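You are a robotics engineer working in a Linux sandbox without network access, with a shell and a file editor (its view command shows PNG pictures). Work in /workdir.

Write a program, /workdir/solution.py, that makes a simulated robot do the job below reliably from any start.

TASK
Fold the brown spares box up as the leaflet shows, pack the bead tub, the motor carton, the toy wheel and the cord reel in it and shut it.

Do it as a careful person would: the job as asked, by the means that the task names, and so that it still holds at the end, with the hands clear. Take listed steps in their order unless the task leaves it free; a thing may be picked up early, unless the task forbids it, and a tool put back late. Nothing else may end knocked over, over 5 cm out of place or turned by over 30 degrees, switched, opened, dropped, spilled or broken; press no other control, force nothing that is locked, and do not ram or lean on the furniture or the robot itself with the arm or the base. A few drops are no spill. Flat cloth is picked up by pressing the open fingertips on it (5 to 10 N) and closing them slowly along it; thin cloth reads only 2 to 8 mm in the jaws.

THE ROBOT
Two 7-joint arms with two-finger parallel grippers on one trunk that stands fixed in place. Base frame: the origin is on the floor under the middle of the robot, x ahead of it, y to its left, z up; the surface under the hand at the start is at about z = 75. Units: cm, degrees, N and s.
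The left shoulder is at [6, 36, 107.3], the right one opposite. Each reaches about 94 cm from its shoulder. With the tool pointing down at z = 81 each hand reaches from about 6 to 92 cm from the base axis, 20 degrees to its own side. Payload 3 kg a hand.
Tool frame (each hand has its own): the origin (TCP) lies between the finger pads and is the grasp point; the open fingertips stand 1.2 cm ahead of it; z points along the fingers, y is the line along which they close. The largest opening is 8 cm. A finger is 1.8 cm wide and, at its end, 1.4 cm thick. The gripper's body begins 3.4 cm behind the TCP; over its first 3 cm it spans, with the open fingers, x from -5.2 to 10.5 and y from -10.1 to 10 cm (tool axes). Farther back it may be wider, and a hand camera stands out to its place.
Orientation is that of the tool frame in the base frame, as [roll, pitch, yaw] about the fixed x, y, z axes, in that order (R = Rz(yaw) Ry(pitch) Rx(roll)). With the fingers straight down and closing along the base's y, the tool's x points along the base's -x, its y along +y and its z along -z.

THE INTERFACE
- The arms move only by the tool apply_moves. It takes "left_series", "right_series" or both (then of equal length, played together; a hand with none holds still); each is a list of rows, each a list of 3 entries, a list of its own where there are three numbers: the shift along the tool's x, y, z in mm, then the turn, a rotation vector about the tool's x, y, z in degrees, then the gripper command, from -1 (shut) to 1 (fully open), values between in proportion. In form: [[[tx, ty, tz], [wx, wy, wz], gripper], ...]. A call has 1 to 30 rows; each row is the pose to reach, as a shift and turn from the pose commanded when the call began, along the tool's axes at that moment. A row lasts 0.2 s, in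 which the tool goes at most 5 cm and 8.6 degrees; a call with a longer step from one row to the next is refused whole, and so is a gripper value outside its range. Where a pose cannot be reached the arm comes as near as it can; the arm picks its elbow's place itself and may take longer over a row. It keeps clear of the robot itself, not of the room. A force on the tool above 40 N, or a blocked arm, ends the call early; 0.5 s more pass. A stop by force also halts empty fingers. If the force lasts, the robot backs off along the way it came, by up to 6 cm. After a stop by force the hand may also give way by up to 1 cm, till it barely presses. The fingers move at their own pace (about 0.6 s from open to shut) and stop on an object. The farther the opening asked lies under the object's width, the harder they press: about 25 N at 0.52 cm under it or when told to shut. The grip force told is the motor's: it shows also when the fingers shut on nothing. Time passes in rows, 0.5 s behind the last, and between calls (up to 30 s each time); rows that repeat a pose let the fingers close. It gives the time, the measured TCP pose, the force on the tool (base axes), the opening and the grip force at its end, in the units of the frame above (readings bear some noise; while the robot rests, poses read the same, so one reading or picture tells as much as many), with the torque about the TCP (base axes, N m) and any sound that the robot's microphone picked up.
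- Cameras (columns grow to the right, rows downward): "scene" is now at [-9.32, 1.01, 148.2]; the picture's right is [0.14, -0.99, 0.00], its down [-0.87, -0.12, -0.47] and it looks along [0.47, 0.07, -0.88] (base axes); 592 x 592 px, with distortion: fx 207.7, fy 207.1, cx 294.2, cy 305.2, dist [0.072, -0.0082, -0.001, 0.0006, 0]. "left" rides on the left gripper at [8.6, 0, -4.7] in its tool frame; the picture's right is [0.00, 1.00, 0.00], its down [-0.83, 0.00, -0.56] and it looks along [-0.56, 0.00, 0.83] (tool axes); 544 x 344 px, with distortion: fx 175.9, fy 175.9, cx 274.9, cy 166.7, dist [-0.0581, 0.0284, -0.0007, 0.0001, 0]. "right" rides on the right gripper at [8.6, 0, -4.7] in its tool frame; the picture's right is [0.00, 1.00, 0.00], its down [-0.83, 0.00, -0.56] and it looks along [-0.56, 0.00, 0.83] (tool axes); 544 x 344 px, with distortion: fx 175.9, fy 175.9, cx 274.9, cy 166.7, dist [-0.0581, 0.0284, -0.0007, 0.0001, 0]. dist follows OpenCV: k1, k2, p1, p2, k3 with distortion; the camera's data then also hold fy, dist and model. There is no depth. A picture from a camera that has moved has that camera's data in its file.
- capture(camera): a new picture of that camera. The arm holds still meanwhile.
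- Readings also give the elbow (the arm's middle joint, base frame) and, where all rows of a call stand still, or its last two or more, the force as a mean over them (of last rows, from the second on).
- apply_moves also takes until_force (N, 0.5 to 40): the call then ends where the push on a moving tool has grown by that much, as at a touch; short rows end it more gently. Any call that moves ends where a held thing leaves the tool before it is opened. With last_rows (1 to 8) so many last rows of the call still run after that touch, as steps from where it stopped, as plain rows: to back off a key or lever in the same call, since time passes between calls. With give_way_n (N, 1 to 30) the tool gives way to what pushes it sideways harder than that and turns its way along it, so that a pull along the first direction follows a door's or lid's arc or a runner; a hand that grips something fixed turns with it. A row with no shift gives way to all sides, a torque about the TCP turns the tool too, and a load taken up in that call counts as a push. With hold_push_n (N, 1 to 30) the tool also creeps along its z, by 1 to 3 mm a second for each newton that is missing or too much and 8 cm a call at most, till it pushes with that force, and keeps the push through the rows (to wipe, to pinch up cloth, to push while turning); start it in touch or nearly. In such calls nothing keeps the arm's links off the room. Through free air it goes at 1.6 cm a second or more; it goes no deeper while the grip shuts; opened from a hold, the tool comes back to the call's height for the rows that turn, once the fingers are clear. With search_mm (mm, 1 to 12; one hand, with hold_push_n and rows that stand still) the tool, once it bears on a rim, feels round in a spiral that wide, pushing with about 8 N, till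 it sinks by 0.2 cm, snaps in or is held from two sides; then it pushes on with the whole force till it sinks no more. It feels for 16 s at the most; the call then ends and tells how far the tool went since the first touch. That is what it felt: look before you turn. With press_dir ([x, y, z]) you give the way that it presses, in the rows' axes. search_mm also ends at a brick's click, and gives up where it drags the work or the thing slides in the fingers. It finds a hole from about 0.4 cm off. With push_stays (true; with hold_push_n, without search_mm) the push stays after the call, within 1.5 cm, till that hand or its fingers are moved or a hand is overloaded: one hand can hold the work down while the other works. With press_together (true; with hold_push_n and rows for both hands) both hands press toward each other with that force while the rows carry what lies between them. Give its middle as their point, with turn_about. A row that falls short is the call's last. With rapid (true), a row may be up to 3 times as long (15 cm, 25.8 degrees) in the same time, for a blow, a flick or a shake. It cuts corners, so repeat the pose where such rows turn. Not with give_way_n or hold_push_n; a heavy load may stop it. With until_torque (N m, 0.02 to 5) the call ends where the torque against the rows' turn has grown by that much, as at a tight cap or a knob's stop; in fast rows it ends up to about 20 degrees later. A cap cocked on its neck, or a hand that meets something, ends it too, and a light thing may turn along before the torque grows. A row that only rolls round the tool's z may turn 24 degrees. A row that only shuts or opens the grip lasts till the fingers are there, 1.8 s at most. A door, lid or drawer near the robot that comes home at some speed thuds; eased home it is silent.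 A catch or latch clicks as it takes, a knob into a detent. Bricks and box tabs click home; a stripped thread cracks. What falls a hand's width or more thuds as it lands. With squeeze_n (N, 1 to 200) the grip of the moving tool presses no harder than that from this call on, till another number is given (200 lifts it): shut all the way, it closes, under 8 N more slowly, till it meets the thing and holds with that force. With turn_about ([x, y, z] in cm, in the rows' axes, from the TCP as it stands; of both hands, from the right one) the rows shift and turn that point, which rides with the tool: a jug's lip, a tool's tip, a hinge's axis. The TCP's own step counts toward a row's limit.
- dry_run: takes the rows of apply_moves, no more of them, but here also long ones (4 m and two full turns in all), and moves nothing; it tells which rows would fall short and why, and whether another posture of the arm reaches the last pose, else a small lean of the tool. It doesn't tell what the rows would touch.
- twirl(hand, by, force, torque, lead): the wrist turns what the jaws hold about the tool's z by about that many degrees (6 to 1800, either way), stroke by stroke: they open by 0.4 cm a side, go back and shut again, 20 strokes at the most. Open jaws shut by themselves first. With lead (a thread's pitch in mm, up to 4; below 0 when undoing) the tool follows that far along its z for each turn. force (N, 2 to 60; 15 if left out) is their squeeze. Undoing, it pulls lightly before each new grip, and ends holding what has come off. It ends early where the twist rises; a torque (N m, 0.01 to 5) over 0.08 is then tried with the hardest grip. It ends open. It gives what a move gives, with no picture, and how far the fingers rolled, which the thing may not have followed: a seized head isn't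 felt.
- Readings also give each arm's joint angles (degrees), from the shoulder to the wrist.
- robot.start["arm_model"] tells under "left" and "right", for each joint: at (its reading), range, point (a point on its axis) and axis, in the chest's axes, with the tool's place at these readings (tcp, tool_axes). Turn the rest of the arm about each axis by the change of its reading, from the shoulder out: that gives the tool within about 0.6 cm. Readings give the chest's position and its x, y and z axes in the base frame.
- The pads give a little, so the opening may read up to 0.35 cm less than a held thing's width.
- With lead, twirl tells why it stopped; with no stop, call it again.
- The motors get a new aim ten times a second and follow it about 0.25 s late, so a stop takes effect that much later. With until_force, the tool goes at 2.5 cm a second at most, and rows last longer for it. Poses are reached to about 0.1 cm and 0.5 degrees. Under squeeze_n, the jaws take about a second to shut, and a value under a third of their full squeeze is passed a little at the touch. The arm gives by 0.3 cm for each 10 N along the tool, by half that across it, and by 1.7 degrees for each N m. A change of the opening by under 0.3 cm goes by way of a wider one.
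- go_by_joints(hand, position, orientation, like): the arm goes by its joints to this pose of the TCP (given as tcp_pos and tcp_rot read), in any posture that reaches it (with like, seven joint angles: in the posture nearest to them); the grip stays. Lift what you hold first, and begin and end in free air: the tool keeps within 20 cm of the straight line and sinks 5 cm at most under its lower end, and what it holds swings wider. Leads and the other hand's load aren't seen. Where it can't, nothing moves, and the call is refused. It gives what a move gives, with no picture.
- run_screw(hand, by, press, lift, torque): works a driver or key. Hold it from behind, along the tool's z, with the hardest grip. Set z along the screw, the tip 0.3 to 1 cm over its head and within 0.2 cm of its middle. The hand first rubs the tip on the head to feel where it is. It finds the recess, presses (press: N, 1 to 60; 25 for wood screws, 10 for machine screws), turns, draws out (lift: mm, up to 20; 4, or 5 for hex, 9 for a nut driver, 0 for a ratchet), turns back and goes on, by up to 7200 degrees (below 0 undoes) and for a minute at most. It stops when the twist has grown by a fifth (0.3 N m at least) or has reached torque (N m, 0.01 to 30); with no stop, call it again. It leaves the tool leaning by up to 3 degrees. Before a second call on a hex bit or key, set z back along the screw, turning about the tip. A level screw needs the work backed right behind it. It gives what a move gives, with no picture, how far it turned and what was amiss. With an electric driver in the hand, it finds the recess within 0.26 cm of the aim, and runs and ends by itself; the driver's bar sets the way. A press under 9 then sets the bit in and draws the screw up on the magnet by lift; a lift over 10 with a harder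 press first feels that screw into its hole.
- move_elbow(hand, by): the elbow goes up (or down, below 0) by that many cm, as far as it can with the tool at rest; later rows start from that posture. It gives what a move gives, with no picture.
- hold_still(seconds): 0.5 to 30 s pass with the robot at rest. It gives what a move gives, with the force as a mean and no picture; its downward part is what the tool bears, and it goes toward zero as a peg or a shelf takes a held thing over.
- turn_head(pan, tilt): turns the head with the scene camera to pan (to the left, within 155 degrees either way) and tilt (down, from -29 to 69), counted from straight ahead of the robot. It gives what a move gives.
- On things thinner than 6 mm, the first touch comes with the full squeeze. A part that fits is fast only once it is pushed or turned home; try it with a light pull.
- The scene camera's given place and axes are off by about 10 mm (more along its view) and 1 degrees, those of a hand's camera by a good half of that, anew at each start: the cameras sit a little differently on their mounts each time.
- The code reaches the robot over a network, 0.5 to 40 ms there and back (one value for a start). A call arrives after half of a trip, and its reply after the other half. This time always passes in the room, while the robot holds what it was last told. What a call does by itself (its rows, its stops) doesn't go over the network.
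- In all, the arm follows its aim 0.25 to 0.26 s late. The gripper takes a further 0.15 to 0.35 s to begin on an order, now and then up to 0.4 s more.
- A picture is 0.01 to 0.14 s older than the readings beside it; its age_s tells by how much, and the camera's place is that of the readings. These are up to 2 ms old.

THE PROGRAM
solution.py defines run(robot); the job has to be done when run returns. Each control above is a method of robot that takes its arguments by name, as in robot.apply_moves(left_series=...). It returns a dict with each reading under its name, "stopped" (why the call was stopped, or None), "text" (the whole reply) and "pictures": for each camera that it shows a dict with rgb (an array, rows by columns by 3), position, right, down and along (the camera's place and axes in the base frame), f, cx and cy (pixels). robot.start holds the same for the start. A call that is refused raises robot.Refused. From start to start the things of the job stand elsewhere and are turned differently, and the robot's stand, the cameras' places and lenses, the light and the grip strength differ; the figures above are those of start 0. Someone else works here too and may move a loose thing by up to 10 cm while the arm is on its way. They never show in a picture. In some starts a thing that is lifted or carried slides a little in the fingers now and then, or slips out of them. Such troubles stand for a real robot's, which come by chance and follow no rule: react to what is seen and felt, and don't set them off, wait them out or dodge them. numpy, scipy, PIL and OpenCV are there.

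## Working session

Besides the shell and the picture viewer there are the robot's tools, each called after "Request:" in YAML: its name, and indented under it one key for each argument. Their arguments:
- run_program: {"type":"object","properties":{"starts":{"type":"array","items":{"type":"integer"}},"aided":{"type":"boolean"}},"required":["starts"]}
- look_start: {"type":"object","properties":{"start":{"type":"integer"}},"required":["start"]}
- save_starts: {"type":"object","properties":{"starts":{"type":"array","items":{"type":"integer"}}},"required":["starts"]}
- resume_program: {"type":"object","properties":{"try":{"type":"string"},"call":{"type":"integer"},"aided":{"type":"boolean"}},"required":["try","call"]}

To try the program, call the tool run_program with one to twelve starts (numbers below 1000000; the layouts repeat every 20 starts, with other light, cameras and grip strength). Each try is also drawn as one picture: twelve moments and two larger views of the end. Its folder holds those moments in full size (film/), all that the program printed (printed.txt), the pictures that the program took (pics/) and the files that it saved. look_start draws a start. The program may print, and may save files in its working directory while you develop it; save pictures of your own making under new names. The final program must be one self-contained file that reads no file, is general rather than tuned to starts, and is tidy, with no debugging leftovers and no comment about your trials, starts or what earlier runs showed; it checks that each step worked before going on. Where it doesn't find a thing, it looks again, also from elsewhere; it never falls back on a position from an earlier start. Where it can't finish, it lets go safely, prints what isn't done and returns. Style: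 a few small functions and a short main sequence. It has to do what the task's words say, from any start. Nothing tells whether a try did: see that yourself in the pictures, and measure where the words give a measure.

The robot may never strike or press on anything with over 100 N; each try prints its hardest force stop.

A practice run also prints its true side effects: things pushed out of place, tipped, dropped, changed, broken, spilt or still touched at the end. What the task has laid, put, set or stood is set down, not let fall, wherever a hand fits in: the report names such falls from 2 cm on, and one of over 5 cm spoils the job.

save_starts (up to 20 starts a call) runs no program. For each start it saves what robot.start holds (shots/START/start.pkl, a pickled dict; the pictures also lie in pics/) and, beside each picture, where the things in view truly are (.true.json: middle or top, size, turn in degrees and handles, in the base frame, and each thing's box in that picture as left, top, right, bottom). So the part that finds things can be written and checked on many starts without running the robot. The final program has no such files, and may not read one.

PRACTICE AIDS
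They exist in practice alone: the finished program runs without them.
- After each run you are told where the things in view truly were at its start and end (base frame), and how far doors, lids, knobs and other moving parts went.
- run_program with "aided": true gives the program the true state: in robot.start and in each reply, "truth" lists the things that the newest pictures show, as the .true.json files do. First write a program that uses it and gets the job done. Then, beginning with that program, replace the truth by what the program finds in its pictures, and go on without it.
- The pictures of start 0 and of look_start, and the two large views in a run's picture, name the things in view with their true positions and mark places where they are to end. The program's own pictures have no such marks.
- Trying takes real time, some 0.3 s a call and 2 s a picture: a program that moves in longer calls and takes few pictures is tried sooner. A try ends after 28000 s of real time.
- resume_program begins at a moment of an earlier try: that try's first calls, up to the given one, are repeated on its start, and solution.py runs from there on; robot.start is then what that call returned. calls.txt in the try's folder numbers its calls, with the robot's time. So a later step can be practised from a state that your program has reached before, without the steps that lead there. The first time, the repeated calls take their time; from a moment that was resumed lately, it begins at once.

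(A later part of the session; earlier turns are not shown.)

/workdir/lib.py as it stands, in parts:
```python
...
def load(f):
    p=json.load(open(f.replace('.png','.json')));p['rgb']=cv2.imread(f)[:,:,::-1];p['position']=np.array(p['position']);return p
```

Request:
run_program:
  starts: [19]
  aided: true

```text
start 19: the program ran to its end; ended at 49 s after 34 calls; force stops 0; side effects: none; picture: runs/023_start19/film.png
truly, at the start (base frame, cm): brown spares box middle [43.0, 5.1, 75.1], turned 178.0 degrees; bead tub middle [36.4, 36.9, 76.3], turned -175.0 degrees; brown spares box inside top [43.0, 4.9, 75.3], turned 178.0 degrees; motor carton middle [49.3, 29.8, 76.3], turned 25.0 degrees; toy wheel middle [61.5, -30.0, 76.0], turned -68.0 degrees; cord reel middle [35.8, -35.2, 76.3], turned -31.0 degrees; brown spares box left lid wing middle [52.6, -16.7, 75.1], turned to 0.0 degrees (shut 90.0, open 0.0); brown spares box lid flap middle [42.1, -25.9, 75.1], turned to 0.0 degrees (shut 90.0, open 0.0); leaflet middle [73.6, 10.3, 88.3], turned -100.0 degrees; brown spares box left front ear middle [54.5, 15.5, 75.1], turned to -0.0 degrees (shut 90.0, open 0.0); brown spares box lid middle [42.4, -16.1, 75.1], turned to 0.0 degrees (shut 90.0, open 0.0); brown spares box inner wall middle [43.4, 21.8, 75.1], turned to -0.0 degrees (shut 90.0, open 0.0); brown spares box left back ear middle [54.0, -6.0, 75.1], turned to 0.0 degrees (shut 90.0, open 0.0); brown spares box wall top middle [43.3, 18.9, 75.1], turned to -0.0 degrees (shut 90.0, open 0.0); brown spares box front wall middle [43.3, 15.9, 75.1], turned to -0.0 degrees (shut 90.0, open 0.0); brown spares box back wall middle [42.7, -5.8, 75.1], turned to -0.0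 degrees (shut 90.0, open 0.0)
truly, at the end (base frame, cm): brown spares box middle [36.2, 4.8, 75.2], turned -178.0 degrees; bead tub middle [36.4, 36.9, 76.3], turned -175.0 degrees; brown spares box inside top [36.2, 4.7, 75.3], turned -178.0 degrees; motor carton middle [49.3, 29.8, 76.3], turned 25.0 degrees; toy wheel middle [61.5, -30.0, 76.0], turned -68.0 degrees; brown spares box right back ear middle [25.3, -6.3, 75.2], turned to 0.1 degrees (shut 90.0, open 0.0); brown spares box right side middle [24.9, 4.5, 75.1], turned to -0.1 degrees (shut 90.0, open 0.0); brown spares box left side middle [47.5, 5.2, 75.2], turned to -0.0 degrees (shut 90.0, open 0.0); brown spares box left front ear middle [47.2, 15.9, 75.2], turned to 0.1 degrees (shut 90.0, open 0.0); brown spares box front wall middle [35.9, 15.7, 75.2], turned to 0.0 degrees (shut 90.0, open 0.0); brown spares box back wall middle [36.6, -6.0, 75.2], turned to -0.0 degrees (shut 90.0, open 0.0); brown spares box wall top middle [35.8, 18.6, 75.2], turned to -0.4 degrees (shut 90.0, open 0.0); brown spares box inner wall middle [35.7, 21.6, 75.2], turned to 0.4 degrees (shut 90.0, open 0.0); brown spares box right lid wing middle [26.7, -16.9, 75.2], turned to 0.0 degrees (shut 90.0, open 0.0); brown spares box left back ear middle [47.9, -5.6, 75.2], turned to 0.0 degrees (shut 90.0, open 0.0); brown spares box lid middle [36.9, -16.3, 75.2], turned to 0.0 degrees (shut 90.0, open 0.0)
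truly, parts that move: brown spares box left lid wing turns from 90 (shut) to 0 (open) degrees: 0 at the start, 0 to 0 on the way, 0 at the end; brown spares box lid flap turns from 90 (shut) to 0 (open) degrees: 0 at the start, 0 to 0 on the way, 0 at the end; brown spares box left front ear turns from 90 (shut) to 0 (open) degrees: -0 at the start, -0 to 0.1 on the way, 0.1 at the end; brown spares box lid turns from 90 (shut) to 0 (open) degrees: 0 at the start, 0 to 0.1 on the way, 0 at the end; brown spares box inner wall turns from 90 (shut) to 0 (open) degrees: -0 at the start, -0 to 0.6 on the way, 0.4 at the end; brown spares box left back ear turns from 90 (shut) to 0 (open) degrees: 0 at the start, 0 to 0 on the way, 0 at the end; brown spares box wall top turns from 90 (shut) to 0 (open) degrees: -0 at the start, -0.5 to -0 on the way, -0.4 at the end; brown spares box front wall turns from 90 (shut) to 0 (open) degrees: -0 at the start, -0.1 to -0 on the way, 0 at the end
6 aligned F[-16.  4.  9.3][ 0. -0. -0.] L[15.9 4.  9.1][-0. 0. -0.] box[36.0,4.8,75.2],-179,0 10.1
10 in F[ -0.1 -16.4  1.5][ 4. -3. 24.] L[10.8 4.1 0.2][-1. -0. 3.] box[36.0,4.8,75.1],-179,0 16.8
12 fold F[ -0.1 -16.4  1.5][ 4. -2. 25.] L[10.4 4.  1. ][3. 1. 1.] RS=6 box[36.0,4.8,75.1],-179,0 18.2
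13 fold F[ -0.1 -16.4  1.5][-1. -2. 23.] L[9.6 4. 2.2][-0. -1. -0.] box[36.3,4.8,75.2],-178,0 19.6
14 fold F[ -0.1 -16.4  1.5][-1. -3. 23.] L[6.9 4. 4.2][-0. -0. 0.] box[36.3,4.8,75.2],-178,0 21.1
15 fold F[ -0.1 -16.4  1.5][ 0. -2. 23.] L[1.8 4. 3.3][0. 0. 0.] box[36.3,4.8,75.2],-178,0 23.6
18 free F[ 0.1 -16.5  9.1][ 1. -1. -0.] L[ 7.2 4. 10.1][0. 1. 1.] box[36.3,4.8,75.2],-178,0 27.1
20 pinched F[ 0.1 -16.5  9.2][-0. 0. 0.] L[8.8 6.4 4.4][ 1. -1. -0.] box[36.3,4.8,75.2],-178,0 30.1
22 lifted F[-10.6 -5.4 14. ][-1. -0. 0.] L[11.5 6.3 6.2][0. 0. 1.] box[36.3,4.8,75.2],-178,0 32.6
24 in F[-10.7 -5.3  3.2][ 0. -0. -1.] L[11.5 6.3 6.2][0. 0. 0.] box[36.3,4.8,75.2],-178,0 35.5
26 fold F[-10.1 -5.3  2.4][-0. 1. 1.] L[10.8 6.3 5.1][-1. -0. 1.] box[36.3,4.8,75.2],-178,0 37.1
27 fold F[-9.4 -5.3 2.3][0. 0. 0.] L[10.2 6.3 4.2][ 0. 0. -1.] box[36.3,4.8,75.2],-178,0 38.6
28 fold F[-6.7 -5.3 4.3][ 0. -0. -0.] L[10.2 6.3 4.2][-0. -0. 1.] box[36.2,4.8,75.2],-178,0 40.3
29 fold F[-1.5 -5.3 3.5][-0. 0. 0.] L[10.2 6.3 4.2][1. 0. 0.] box[36.2,4.8,75.2],-178,0 42.8
34 free F[-7. -5.3 10.3][ 0. -0. 0.] L[ 9.  6.3 10.2][-0. -1. -0.] box[36.2,4.8,75.2],-178,0 48.9
```

```bash
cd /workdir; ls; cat base.py; echo ------; cat steps.py; echo ------; cat m.py
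```

```text
base.py
core.py
e1.py
e2.py
e3.py
e4.py
e5.py
e6.py
edge0.py
edges.json
geo.py
lib.py
m.py
pics
poses.json
runs
shots
show.py
solution.py
start0
steps.py
v
import numpy as np, cv2, time
from scipy.spatial.transform import Rotation as Rot
np.set_printoptions(precision=1,suppress=True,linewidth=200)
A=lambda *a: np.array(a if len(a)>1 else a[0],float)
U,V,UP=np.eye(3)
sin=lambda d: np.sin(np.radians(d)); cos=lambda d: np.cos(np.radians(d))
def unit(v): v=np.array(v,float); return v/np.linalg.norm(v)
def rot(axis,deg): return Rot.from_rotvec(unit(axis)*np.radians(deg)).as_matrix()
def frame(z,x):
    z=unit(z); x=np.array(x,float); x=unit(x-z*(x@z)); return np.column_stack([x,np.cross(z,x),z])
class Abort(Exception): pass
def run(robot):
    try: main(robot)
    except Abort: print('aborted')
class Bot:
    def __init__(s,robot):
        s.r=robot; s.last=robot.start; s.cmd={}; s.w={}; s.n=0; s.truth={}; s.stops=0; s.allow=0
        for h in ('left','right'):
            s.sync(h); s.w[h]=min(8,s.last[h+'_width']) if s.last[h+'_gripper_force']<5 else 0
        s.note(robot.start)
    def note(s,r):
        s.last={**s.last,**r}; s.n+=1
        for t in r.get('truth',[]) or []: s.truth[t['name'].replace('brown spares box ','')]=t
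    def pose(s,h):
        return A(s.last[h+'_tcp_pos']),Rot.from_euler('xyz',s.last[h+'_tcp_rot'],degrees=True).as_matrix()
    def force(s,h): return A(s.last[h+'_ft_force'])
    def sync(s,h):
        p,R=s.pose(h); f=R.T@s.force(h)
        if np.linalg.norm(f)>2.5: p=p-R@(f*A(.015,.015,.03))
        s.cmd[h]=(p,R)
    def move(s,paths,speed=20,turn=42,**kw):
        cur={h:(*s.cmd[h],s.w[h]) for h in paths}; seq={h:[] for h in paths}
        for i in range(len(next(iter(paths.values())))):
            nxt={};n=1
            for h,path in paths.items():
                w=list(path[i])+[None]*3
                nxt[h]=p,R,g=[c if x is None else x for x,c in zip(w,cur[h])]
                n=max(n,np.linalg.norm(p-cur[h][0])/(speed*.2),np.degrees(Rot.from_matrix(cur[h][1].T@R).magnitude())/(turn*.2))
            n=int(np.ceil(n-1e-6))
            for h in paths:
                (p0,R0,g0),(p1,R1,g1)=cur[h],nxt[h]; w=Rot.from_matrix(R0.T@R1).as_rotvec()
                for k in range(1,n+1): seq[h].append((p0+(p1-p0)*k/n,R0@Rot.from_rotvec(w*k/n).as_matrix(),g1))
            cur=nxt
        N=len(next(iter(seq.values())))
        for a in range(0,N,30):
            args={}
            for h in paths:
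                p0,R0=s.cmd[h]
                args[h+'_series']=[[(R0.T@(p-p0)*10).tolist(),np.degrees(Rot.from_matrix(R0.T@R).as_rotvec()).tolist(),float(g/4-1)] for p,R,g in seq[h][a:a+30]]
            r=s.r.apply_moves(**args,**kw); s.note(r)
            for h in paths:
                p,R,g=seq[h][a:a+30][-1]; s.cmd[h]=(p,R); s.w[h]=g
                e=np.linalg.norm(s.pose(h)[0]-p); ea=np.degrees(Rot.from_matrix(s.pose(h)[1].T@R).magnitude())
                if r['stopped'] or 'hold_push_n' in kw or 'give_way_n' in kw: s.sync(h)
                elif e>.3+.04*np.linalg.norm(s.force(h)) or ea>4:
                    print('  off by',h,round(e,2),round(ea,1),s.last[h+'_joint angles']); s.sync(h)
            if r['stopped']:
                if 'until_force' not in kw or 'limit' in r['stopped']:
                    print('  STOP',s.n-1,r['stopped'][:90]); s.stops+=1
                    if s.stops>s.allow: raise Abort
                return r['stopped']
    def grip(s,h,w,**kw): s.move({h:[(None,None,w)]},**kw)
    def press(s,h,n,rows=3):
        s.move({h:[()]*rows},hold_push_n=n,press_dir=list(s.cmd[h][1].T@-UP))
    def dry(s,paths):
        args={}
        for h,path in paths.items():
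            p0,R0=s.cmd[h]
            args[h+'_series']=[[(R0.T@(w[0]-p0)*10).tolist(),np.degrees(Rot.from_matrix(R0.T@w[1]).as_rotvec()).tolist(),s.w[h]/4-1] for w in path]
        r=s.r.dry_run(**args); s.n+=1; return r['text']
    def joints(s,h,p,R,**kw):
        r=s.r.go_by_joints(hand=h,position=list(map(float,p)),orientation=Rot.from_matrix(R).as_euler('xyz',degrees=True).tolist(),**kw); s.note(r); s.cmd[h]=(A(p),R)
    def look(s,cam):
        r=s.r.capture(camera=cam); s.note(r); return r['pictures'][cam]
    def wait(s,t): s.note(s.r.hold_still(seconds=t))
SHORT={'left side':'LS','right side':'RS','left front ear':'LFE','right front ear':'RFE','left back ear':'LBE','right back ear':'RBE','front wall':'FW','wall top':'WT','inner wall':'IW','back wall':'BW','lid':'LID','left lid wing':'LW','right lid wing':'RW','lid flap':'FL'}
def angles(b):
    out=[]
    for t in b.last.get('truth',[]) or []:
        n=t['name'].replace('brown spares box ','')
        if n in SHORT and abs(t['now'])>1: out.append(f"{SHORT[n]}={t['now']:.0f}")
        if n=='brown spares box': out.append(f"box{t['centre']},{t['yaw']:.0f},{t['tilt']}".replace(' ',''))
    return ' '.join(sorted(out))
class Box:
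    """u toward the robot, v toward the lid; side=+1 with the lid on the robot's right"""
    def __init__(s,x,y,yaw,side,z=75.):
        s.o=A(x,y,z); s.yaw=yaw; s.side=side; s.M=rot(UP,yaw)@np.diag([-1.,-side,1.])
        s.F,s.L=('left','right') if side>0 else ('right','left')
    def p(s,*q): return s.o+s.M@A(*q)
    def d(s,*q): return s.M@A(*q)
    def inv(s,p): return s.M.T@(A(p)-s.o)
    def tool(s,p,z,x,*w): return (s.p(p),frame(s.d(z),s.d(x)),*w)
def true_box(b):
    t=b.truth['brown spares box']; yaw=t['yaw']; side=1 if abs(yaw)>90 else -1
    return Box(t['centre'][0],t['centre'][1],(yaw+90)%180-90,side)
def axes(cam,lean=0,out=None,roll=0):
    """finger direction z, camera direction x, and e from the inner to the outer finger"""
    out=np.cross(UP,cam) if out is None else out
    z=out*sin(roll)-UP*cos(roll)
    return z*cos(lean)-cam*sin(lean),cam*cos(lean)+z*sin(lean),out*cos(roll)+UP*sin(roll)
def tip(B,p,cam,lean=0,out=None,roll=0,w=None,off=0):
    """pose whose lowest fingertip edge, shifted by off along e, is at p"""
    z,x,e=axes(cam,lean,out,roll)
    return B.tool(A(p)-1.2*z-.9*np.sign(lean)*x-off*e,z,x,w)
def rep(b,B,tag):
    print(b.n-1,tag,*[f"{n}{B.inv(b.pose(h)[0])}{(B.M.T@b.force(h)).round()}".replace('  ',' ') for n,h in (('F',B.F),('L',B.L))],angles(b),b.last['t'])
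------
def cage(B,z,gap):
    return {h:[tip(B,(s*(14.87+gap),4,z),U,w=8)] for h,s in ((B.L,1),(B.F,-1))}
def align(b,B,edge):
    b.move(cage(B,12,1.5),speed=25); b.move(cage(B,1,1.5)); b.move(cage(B,.15,1.2),speed=2); b.move(cage(B,.15,.15),speed=3)
    B=Box(edge+10.85,B.o[1],0,B.side)
    b.move(cage(B,.15,.15),speed=6,turn=20)
    b.move({h:cage(B,.15,1)[h]+cage(B,8,1)[h] for h in (B.F,B.L)})
    return B
def stroke(length,th,w,s0=2.1):
    """outer pad edge (d,z) and roll, with the panel at th and the inner finger just on the base"""
    s=np.interp(th,(30,90),(s0,1.35)); roll=0
    for _ in range(12):
        if th-roll<90: d,z=length*cos(th)+.15*sin(th)+s*sin(roll),.15+length*sin(th)-.15*cos(th)-s*cos(roll)
        else: d,z=(length-s)*cos(th)+.15*sin(th),.15+(length-s)*sin(th)-.15*cos(th)
        roll=np.degrees(np.arcsin((z-.38)/(w+1.4*(z>.38))))
    return d,z,roll
def fold_path(B,o,out,cam,length,lean=0,top=152,hover=True,cap=99,w=7):
    """entry poses, fold poses and the base's height for each fold pose"""
    path=[];hs=[]
    for th in np.r_[0:30:5,30:top:8,top]:
        d,z,roll=stroke(length,th,w); h=max(0,.3-z-1.4*sin(roll)*(roll<0)) if hover else 0
        roll=min(roll,np.interp(th,(70,100),(20,cap)))
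        path.append(tip(B,o+out*d+UP*(z+h),cam,lean,out,roll,w,w/2)); hs.append(h)
    d,z,roll=stroke(length,0,w); di=d-w*cos(roll)
    inner=lambda lift,roll,w: tip(B,o+out*di+UP*(.38+lift),cam,lean,out,roll,w,-w/2)
    return [inner(hs[0]+10,-6,8),inner(hs[0],-6,8),inner(hs[0]+.3*hover,roll-1,8)],path,hs
def leave(B,o,out,cam,length,lean=0,top=152,w=7):
    path=[]
    for th in np.r_[top-10:70:-15]:
        d,z,roll=stroke(length,th,w); path.append(tip(B,o+out*d+UP*z,cam,lean,out,0,w,w/2))
    return path+[tip(B,o+out*(d+.5)+UP*9,cam,lean,out,0,w,w/2)]
def near_wall(b,B):
    geo=(B,A(8.65,4,0),U,V,5.32)
    entry,path,_=fold_path(*geo,hover=False,cap=0)
    b.move({B.F:[tip(B,(0,-16.5,6),-V),tip(B,(0,-16.5,.7),-V)],B.L:[entry[0],entry[1]]},speed=15)
    b.press(B.F,22); b.move({B.L:[entry[2]]}); b.grip(B.L,7); rep(b,B,'in'); b.look('scene')
    for k in (0,4,8,13):
        b.move({B.L:path[k:{0:4,4:8,8:13,13:99}[k]]},speed=6); rep(b,B,'fold')
    b.move({B.L:leave(*geo)},speed=8); b.move({B.F:[tip(B,(0,-16.5,8),-V)]}); b.look('scene'); rep(b,B,'free')
def pinch(B,o,out,cam,th,r=4.3,lean=0,w=None):
    z,x,e=axes(cam,lean,out,th-90); along=out*cos(th)+UP*sin(th)
    return B.tool(o+UP*.15+along*r,z,x,w)
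def far_wall(b,B):
    hold=lambda h,th,r=4.3,w=None: pinch(B,A(8.65,6.3,h),U,V,th,r,15,w)
    b.move({B.L:[hold(0,88,9,5),hold(0,88)]}); b.grip(B.L,0); rep(b,B,'pinched')
    geo=(B,A(-8.65,-6,0),-U,-V,5.32,8)
    entry,path,hs=fold_path(*geo,cap=0)
    b.move({B.F:[entry[0]]*2,B.L:[hold(1.5,70),hold(hs[0],50)]},speed=15); b.look('scene'); rep(b,B,'lifted')
    b.move({B.F:entry[1:]},speed=10); b.grip(B.F,7); rep(b,B,'in'); b.look('scene')
    held=[hold(h,np.interp(h,(0,hs[0]),(70,50))) for h in hs]
    for k in (0,4,8,13):
        sl=slice(k,{0:4,4:8,8:13,13:99}[k])
        b.move({B.F:path[sl],B.L:held[sl]},speed=6); rep(b,B,'fold')
    b.move({B.F:leave(*geo)},speed=8)
    b.move({B.L:[hold(0,88)]}); b.grip(B.L,5); b.move({B.L:[hold(0,88,10)]}); b.look('scene'); rep(b,B,'free')
------
def main(robot):
    b=Bot(robot); b.allow=1; B=true_box(b)
    B=align(b,B,24.9); rep(b,B,'aligned'); B=true_box(b)
    near_wall(b,B); B=true_box(b)
    far_wall(b,B)
```

View /workdir/start0/pics/000_scene.png

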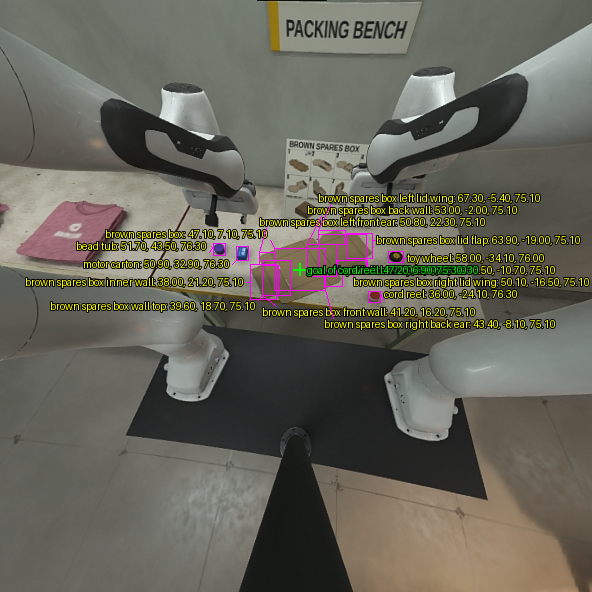

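```bash
cd /workdir; cat e5.py; ls v runs; cat lib.py show.py; cat poses.json; python3 -c "
import json
t=json.load(open('shots/19/pics/000_scene.true.json'))
for x in t['things']: print(x)
"
```

```text
UP=A(0,0,1); U=A(1,0,0); V=A(0,1,0)
def lean(B,out,deg,camout=True):
    """tool leaning along out by deg, fingers spread across it"""
    out=A(out); a=np.radians(deg)
    return B.tool(-UP*np.cos(a)-out*np.sin(a),out if camout else -out)
def at(B,tip,R,off=(0,0,0)):
    return B.p(tip)-R@(A(0,0,1.2)+A(off)),R
def main(robot):
    b=Bot(robot); b.allow=1; B=true_box(b); N,F='right','left'; edge=24.9
    def rep(tag): print(b.n,tag,'N',B.inv(b.pose(N)[0]).round(1),(B.R.T@b.force(N)).round(1),'F',(B.R.T@b.force(F)).round(),angles(b),b.last['t'])
    def cage(B,z,gap): return {N:[at(B,(13.97+.9+gap,4,z),lean(B,U,0,False))],F:[at(B,(-13.97-.9-gap,4,z),lean(B,-U,0))]}
    c=cage(B,15,1.5)
    b.move(turn=43,left=[(A(50,25,100),frame(-UP,(0,1,0))),c[F][0]],right=[(A(40,-25,100),frame(-UP,(0,-1,0))),c[N][0]],speed=25); print(b.last['left_joint angles'],b.last['right_joint angles'])
    b.move(**cage(B,1,1.5)); b.move(**cage(B,.15,1.2),speed=2); b.move(**cage(B,.15,.15),speed=3); rep('cage')
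    B=Box(edge+11,B.o[1],180)
    b.move(**cage(B,.15,.15),speed=6,turn=20); rep('moved')
    b.move(**cage(B,.15,1)); b.move(**cage(B,3,1)); b.look('scene')
    B=true_box(b)
    RH=lean(B,-U,15); RA=lean(B,U,35,False)
    b.move(**{F:[at(B,(-5,0,3),RH,(.9,0,0))],N:[at(B,(16,0,3),RA,(.9,0,0))]}); rep('ready')
    print(b.last['left_joint angles'],b.last['right_joint angles'])
    def push(th,deg=None,r=4.2):
        if deg is None: deg=np.interp(th,(60,130),(32,10))
        R=lean(B,U,deg,False); t=np.radians(th); w=A(np.cos(t),0,np.sin(t)); n=A(-np.sin(t),0,np.cos(t)); o=A(8.65,0,.15)-.15*n
        if th<=90-deg: return at(B,o+5.32*w,R,(.9,0,r-5.32))
        return at(B,o+r*w,R,(.9*np.sign(B.d(n)@R[:,0]),0,0))
    p,R=push(0); b.move(**{N:[(p+B.d(1,0,0),R),(p-UP*.2,R)]},speed=6)
    b.move(**{F:[at(B,(-5,0,.5),RH,(.9,0,0))]},speed=6)
    b.move(**{F:[(None,),(None,),(None,)]},hold_push_n=22,press_dir=list(RH.T@-UP),push_stays=True); rep('hold')
    last=0
    def ang(): return b.truth['right side']['now']
    for top,hold in ((95,0),(95,0),(95,10),(95,30),(125,0),(125,10),(145,0),(145,10),(165,0),(165,10)):
        b.move(**{N:[push(th) for th in range(last,top+1,5)]},speed=10); a=ang()
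        if hold: b.wait(hold)
        b.move(**{N:[(None,)]*4}); f=A(b.last['right_mean force']); a2=ang()
        last=25
        b.move(**{N:[push(th) for th in range(top,last-1,-10)]},speed=10); a3=ang()
        b.wait(4); print(top,hold,'held',a,a2,'force',f,'free',a3,ang(),angles(b)[-32:],b.last['t'])
    b.wait(30); print(ang())
runs:
002_start1
003_start0
004_start0
005_start12
006_start12
007_start12
008_start12
009_start12
010_start12
011_start12
012_start10
013_start10
014_start10
015_start13
016_start13
017_start12
018_start12
019_start19
020_start19
021_start19
022_start19
023_start19

v:
a.png
all.png
s0_left.png
s0_right.png
s0_scene.png
import numpy as np,cv2,pickle,json
def proj(p,P):
    d=np.array(P,float)-p['position']
    w=d@np.array(p['along'])
    x=d@np.array(p['right'])/w;y=d@np.array(p['down'])/w
    r=x*x+y*y;k=p['dist'];s=1+k[0]*r+k[1]*r*r
    xd=x*s+2*k[2]*x*y+k[3]*(r+2*x*x); yd=y*s+k[2]*(r+2*y*y)+2*k[3]*x*y
    return p['cx']+p['f']*xd,p['cy']+p['fy']*yd
def load(f):
    p=json.load(open(f.replace('.png','.json')));p['rgb']=cv2.imread(f)[:,:,::-1];p['position']=np.array(p['position']);return p
import sys,cv2,glob,numpy as np,json
# show.py run [ids...] : mosaic of program pictures
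d=glob.glob(f'/workdir/runs/{sys.argv[1]}*')[0]
fs=sorted(glob.glob(d+'/pics/*.png'))[3:]
a=sys.argv[2:]
if a and a[0] in('scene','left','right'): fs=[f for f in fs if a[0] in f.split('/')[-1]]; a=a[1:]
if a: fs=eval(f'fs[{a[0]}]')
ims=[]
for f in fs:
    im=cv2.imread(f)
    if 'scene' in f:
        from lib import *
        p=load(f); u,v=proj(p,(52,0,80)); w=int(p['f']*0.42); h=int(w*344/544)
        im=cv2.resize(cv2.getRectSubPix(im,(2*w,2*h),(float(u),float(v))),(544,344),interpolation=cv2.INTER_CUBIC)
    else: im=im[::-1,::-1].copy()
    im=np.clip(im*1.25,0,255).astype('u1')
    cv2.putText(im,f.split('/')[-1][:-4],(3,14),0,0.5,(0,255,255),1); ims.append(im)
n=3 if len(ims)>4 else 2
while len(ims)%n: ims.append(ims[0]*0)
out=np.vstack([np.hstack(ims[i:i+n]) for i in range(0,len(ims),n)])
if n==2: out=cv2.resize(out,None,fx=1.4,fy=1.4,interpolation=cv2.INTER_CUBIC)
cv2.imwrite('/workdir/v/a.png',out)
{"0": [47.1, 7.1, -147.2071828142427], "1": [58.5, 2.8, -167.4191288980784], "2": [46.9, 4.8, -170.2216753179908], "3": [51.9, 2.8, -167.5363011031788], "4": [57.9, -7.1, 162.17294114691674], "5": [49.7, -3.9, -161.6789591373711], "6": [54.5, -4.3, 1.4410992921221393], "7": [66.9, 10.7, 150.91040967719485], "8": [50.3, -0.7, -161.92895737446676], "9": [54.7, -4.1, -18.814385524340995], "10": [58.1, 2.8, -171.2082346115182], "11": [55.9, -7.4, -18.29159020753886], "12": [49.7, 8.2, 175.06669702990928], "13": [64.6, 3.9, -164.4501958302984], "14": [53.2, 8.8, 133.79140756797315], "15": [56.1, -0.8, -12.086378051112037], "16": [63.4, 2.2, 167.4191288980784], "17": [45.9, 17.2, 168.9964591482505], "18": [62.2, 15.9, 131.85317707396536], "19": [43.0, 5.1, 178.43886624428248]}{'name': 'brown spares box', 'centre': [43.0, 5.1, 75.1], 'size': [17.3, 16.3, 0.3], 'yaw': 178.0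, 'tilt': 0, 'foot_top_z': [75.0, 75.3], 'box': [245, 289, 297, 333]}
{'name': 'bead tub', 'centre': [36.4, 36.9, 76.3], 'size': [4.6, 4.6, 2.6], 'yaw': -175.0, 'tilt': 0, 'foot_top_z': [75.0, 77.6], 'box': [160, 318, 178, 334]}
{'name': 'brown spares box inside', 'top': [43.0, 4.9, 75.3], 'size': [14.6, 12.6], 'yaw': 178.0}
{'name': 'motor carton', 'centre': [49.3, 29.8, 76.3], 'size': [5.6, 4.0, 2.6], 'yaw': 25.0, 'tilt': 0, 'foot_top_z': [75.0, 77.6], 'box': [192, 283, 210, 304]}
{'name': 'toy wheel', 'centre': [61.5, -30.0, 76.0], 'size': [5.4, 5.4, 2.0], 'yaw': -68.0, 'tilt': 0, 'foot_top_z': [75.0, 77.0], 'box': [360, 261, 375, 273]}
{'name': 'cord reel', 'centre': [35.8, -35.2, 76.3], 'size': [3.8, 3.8, 2.6], 'yaw': -31.0, 'tilt': 0, 'foot_top_z': [75.0, 77.6], 'box': [392, 318, 408, 332]}
{'name': 'brown spares box left lid wing', 'centre': [52.6, -16.7, 75.1], 'handles': [[54.2, -18.0, 75.1]], 'moves': 'turns', 'axis': [-0.03, -1.0, 0.0], 'pivot': [50.6, -16.3, 75.1], 'now': 0.0, 'shut_open': [90.0, 0.0], 'box': [314, 281, 354, 291]}
{'name': 'brown spares box lid flap', 'centre': [42.1, -25.9, 75.1], 'handles': [[42.1, -27.4, 75.1]], 'moves': 'turns', 'axis': [-1.0, 0.03, 0.0], 'pivot': [42.2, -23.7, 75.1], 'now': 0.0, 'shut_open': [90.0, 0.0], 'box': [356, 292, 376, 331]}
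{'name': 'leaflet', 'centre': [73.6, 10.3, 88.3], 'size': [42.0, 19.3, 26.5], 'yaw': -100.0, 'tilt': 0, 'foot_top_z': [75.0, 101.5], 'box': [196, 167, 322, 270]}
{'name': 'brown spares box left front ear', 'centre': [54.5, 15.5, 75.1], 'handles': [[53.6, 17.8, 75.1]], 'moves': 'turns', 'axis': [1.0, -0.03, 0.0], 'pivot': [54.5, 12.6, 75.1], 'now': -0.0, 'shut_open': [90.0, 0.0], 'box': [235, 278, 253, 289]}
{'name': 'brown spares box lid', 'centre': [42.4, -16.1, 75.1], 'moves': 'turns', 'axis': [-1.0, 0.03, 0.0], 'pivot': [42.6, -8.4, 75.1], 'now': 0.0, 'shut_open': [90.0, 0.0], 'box': [313, 290, 363, 332]}
{'name': 'brown spares box inner wall', 'centre': [43.4, 21.8, 75.1], 'handles': [[43.5, 23.6, 75.1]], 'moves': 'turns', 'axis': [1.0, -0.03, 0.0], 'pivot': [43.3, 19.2, 75.1], 'now': -0.0, 'shut_open': [90.0, 0.0], 'box': [211, 290, 234, 332]}
{'name': 'brown spares box left back ear', 'centre': [54.0, -6.0, 75.1], 'handles': [[52.8, -8.2, 75.1]], 'moves': 'turns', 'axis': [-1.0, 0.03, 0.0], 'pivot': [54.1, -3.1, 75.1], 'now': 0.0, 'shut_open': [90.0, 0.0], 'box': [297, 279, 314, 290]}
{'name': 'brown spares box wall top', 'centre': [43.3, 18.9, 75.1], 'moves': 'turns', 'axis': [1.0, -0.03, 0.0], 'pivot': [43.3, 18.5, 75.1], 'now': -0.0, 'shut_open': [90.0, 0.0], 'box': [227, 290, 236, 332]}
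{'name': 'brown spares box front wall', 'centre': [43.3, 15.9, 75.1], 'moves': 'turns', 'axis': [1.0, -0.03, 0.0], 'pivot': [43.2, 13.2, 75.1], 'now': -0.0, 'shut_open': [90.0, 0.0], 'box': [228, 289, 252, 332]}
{'name': 'brown spares box back wall', 'centre': [42.7, -5.8, 75.1], 'moves': 'turns', 'axis': [-1.0, 0.03, 0.0], 'pivot': [42.7, -3.1, 75.1], 'now': -0.0, 'shut_open': [90.0, 0.0], 'box': [297, 290, 314, 333]}
```

View /workdir/v/all.png

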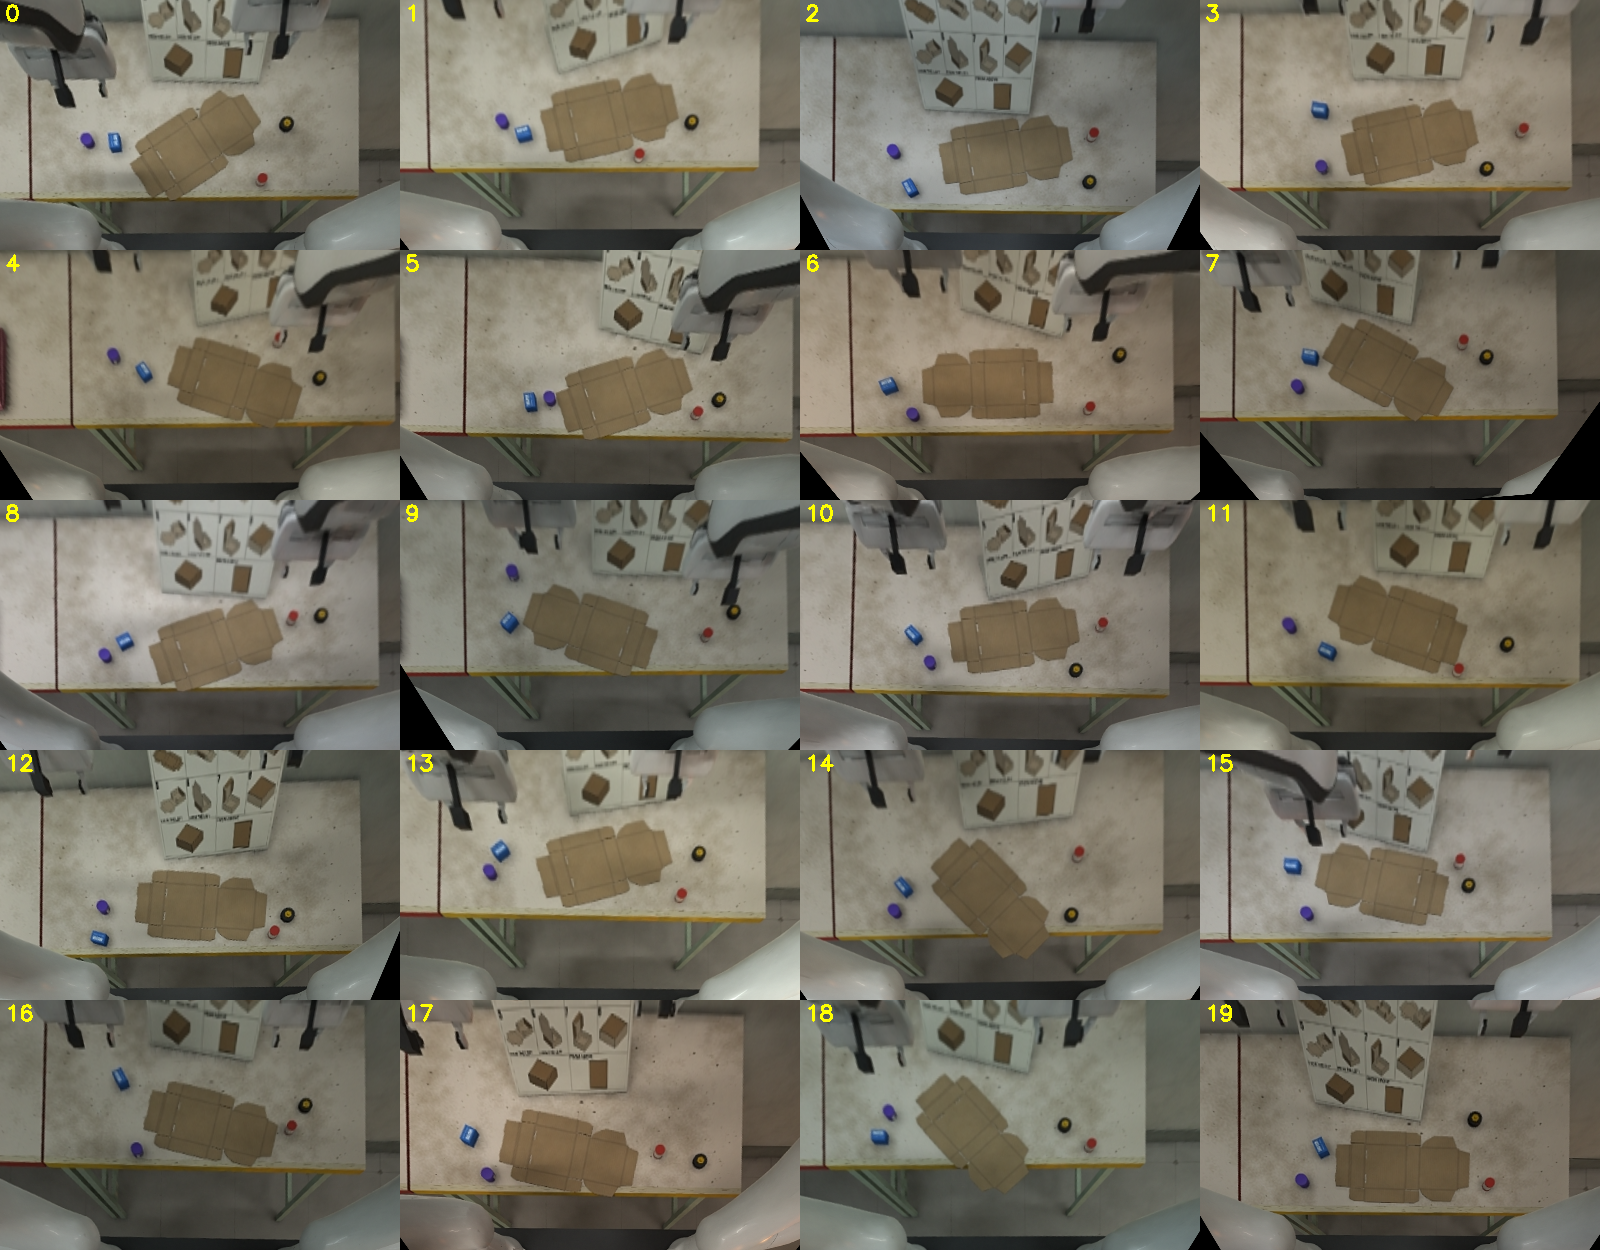

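```bash
cd /workdir; ls runs/002_start1/ runs/002_start1/pics; ls runs/021_start19 runs/021_start19/film; cat runs/022_start19/printed.txt | tail -30
```

```text
runs/002_start1/:
pics

runs/002_start1/pics:
000_left.json
000_left.png
000_right.json
000_right.png
000_scene.json
000_scene.png
runs/021_start19:
calls.txt
film
film.png
pics
printed.txt
solution.py

runs/021_start19/film:
00_0s.png
01_10s.png
02_17s.png
03_37s.png
04_56s.png
05_98s.png
06_112s.png
07_134s.png
08_152s.png
09_186s.png
10_212s.png
11_248s.png
95 0 held 90.9 90.9 force [-3.31  0.03  0.28] free 47.2 47.2 30.0
95 0 held 90.8 90.9 force [-3.14 -0.09 -0.27] free 50.0 50.0 41.5
95 10 held 91.6 91.7 force [-2.81 -0.22 -0.36] free 53.1 53.1 63.7
110 0 held 105.4 105.4 force [-2.6  -0.17  0.35] free 58.1 58.1 76.0
125 0 held 115.8 115.8 force [-2.59  0.09  1.2 ] free 64.2 64.2 89.4
125 0 held 116.3 116.4 force [-2.67  0.16  0.89] free 66.5 66.5 102.8
125 5 held 115.8 115.6 force [-2.2   0.08  1.  ] free 67.7 67.6 121.7
125 20 held 117.4 116.9 force [-1.77  0.    1.37] free 68.8 68.8 155.9
  off by right 0.71
135 0 held 115.4 115.4 force [-2.44  0.18  1.22] free 68.8 68.8 169.6
68.7
```

```bash
cd /workdir; ls runs/003_start0/pics pics | head -40; python3 - <<'E'
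import cv2,glob
fs=sorted(glob.glob('runs/003_start0/pics/*.png'));print(fs)
E
```

```text
pics:

runs/003_start0/pics:
000_left.json
000_left.png
000_right.json
000_right.png
000_scene.json
000_scene.png
002_right.json
002_right.png
004_right.json
004_right.png
006_right.json
006_right.png
009_right.json
009_right.png
012_right.json
012_right.png
015_right.json
015_right.png
['runs/003_start0/pics/000_left.png', 'runs/003_start0/pics/000_right.png', 'runs/003_start0/pics/000_scene.png', 'runs/003_start0/pics/002_right.png', 'runs/003_start0/pics/004_right.png', 'runs/003_start0/pics/006_right.png', 'runs/003_start0/pics/009_right.png', 'runs/003_start0/pics/012_right.png', 'runs/003_start0/pics/015_right.png']
```

View /workdir/runs/021_start19/film.png

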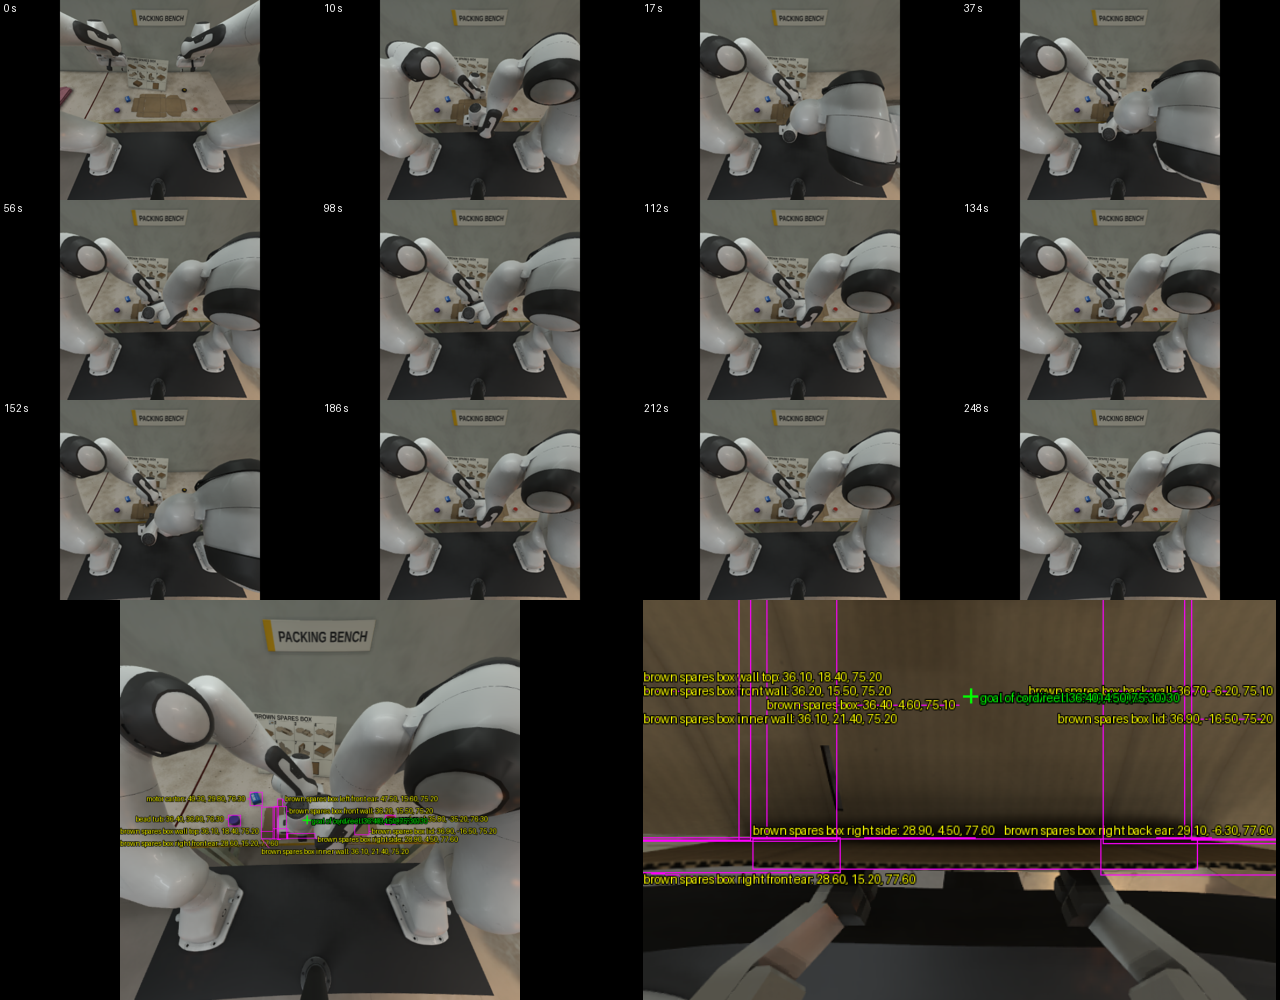

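```bash
cd /workdir; python3 - <<'E'
import cv2,glob,numpy as np
fs=sorted(glob.glob('runs/003_start0/pics/*right.png'))[1:]
ims=[cv2.imread(f) for f in fs]
ims=[cv2.resize(i,None,fx=1.3,fy=1.3,interpolation=cv2.INTER_CUBIC) for i in ims]
cv2.imwrite('v/a.png',np.vstack([np.hstack(ims[i:i+2]) for i in (0,2,4)]))
E
```

```text
(no output)
```

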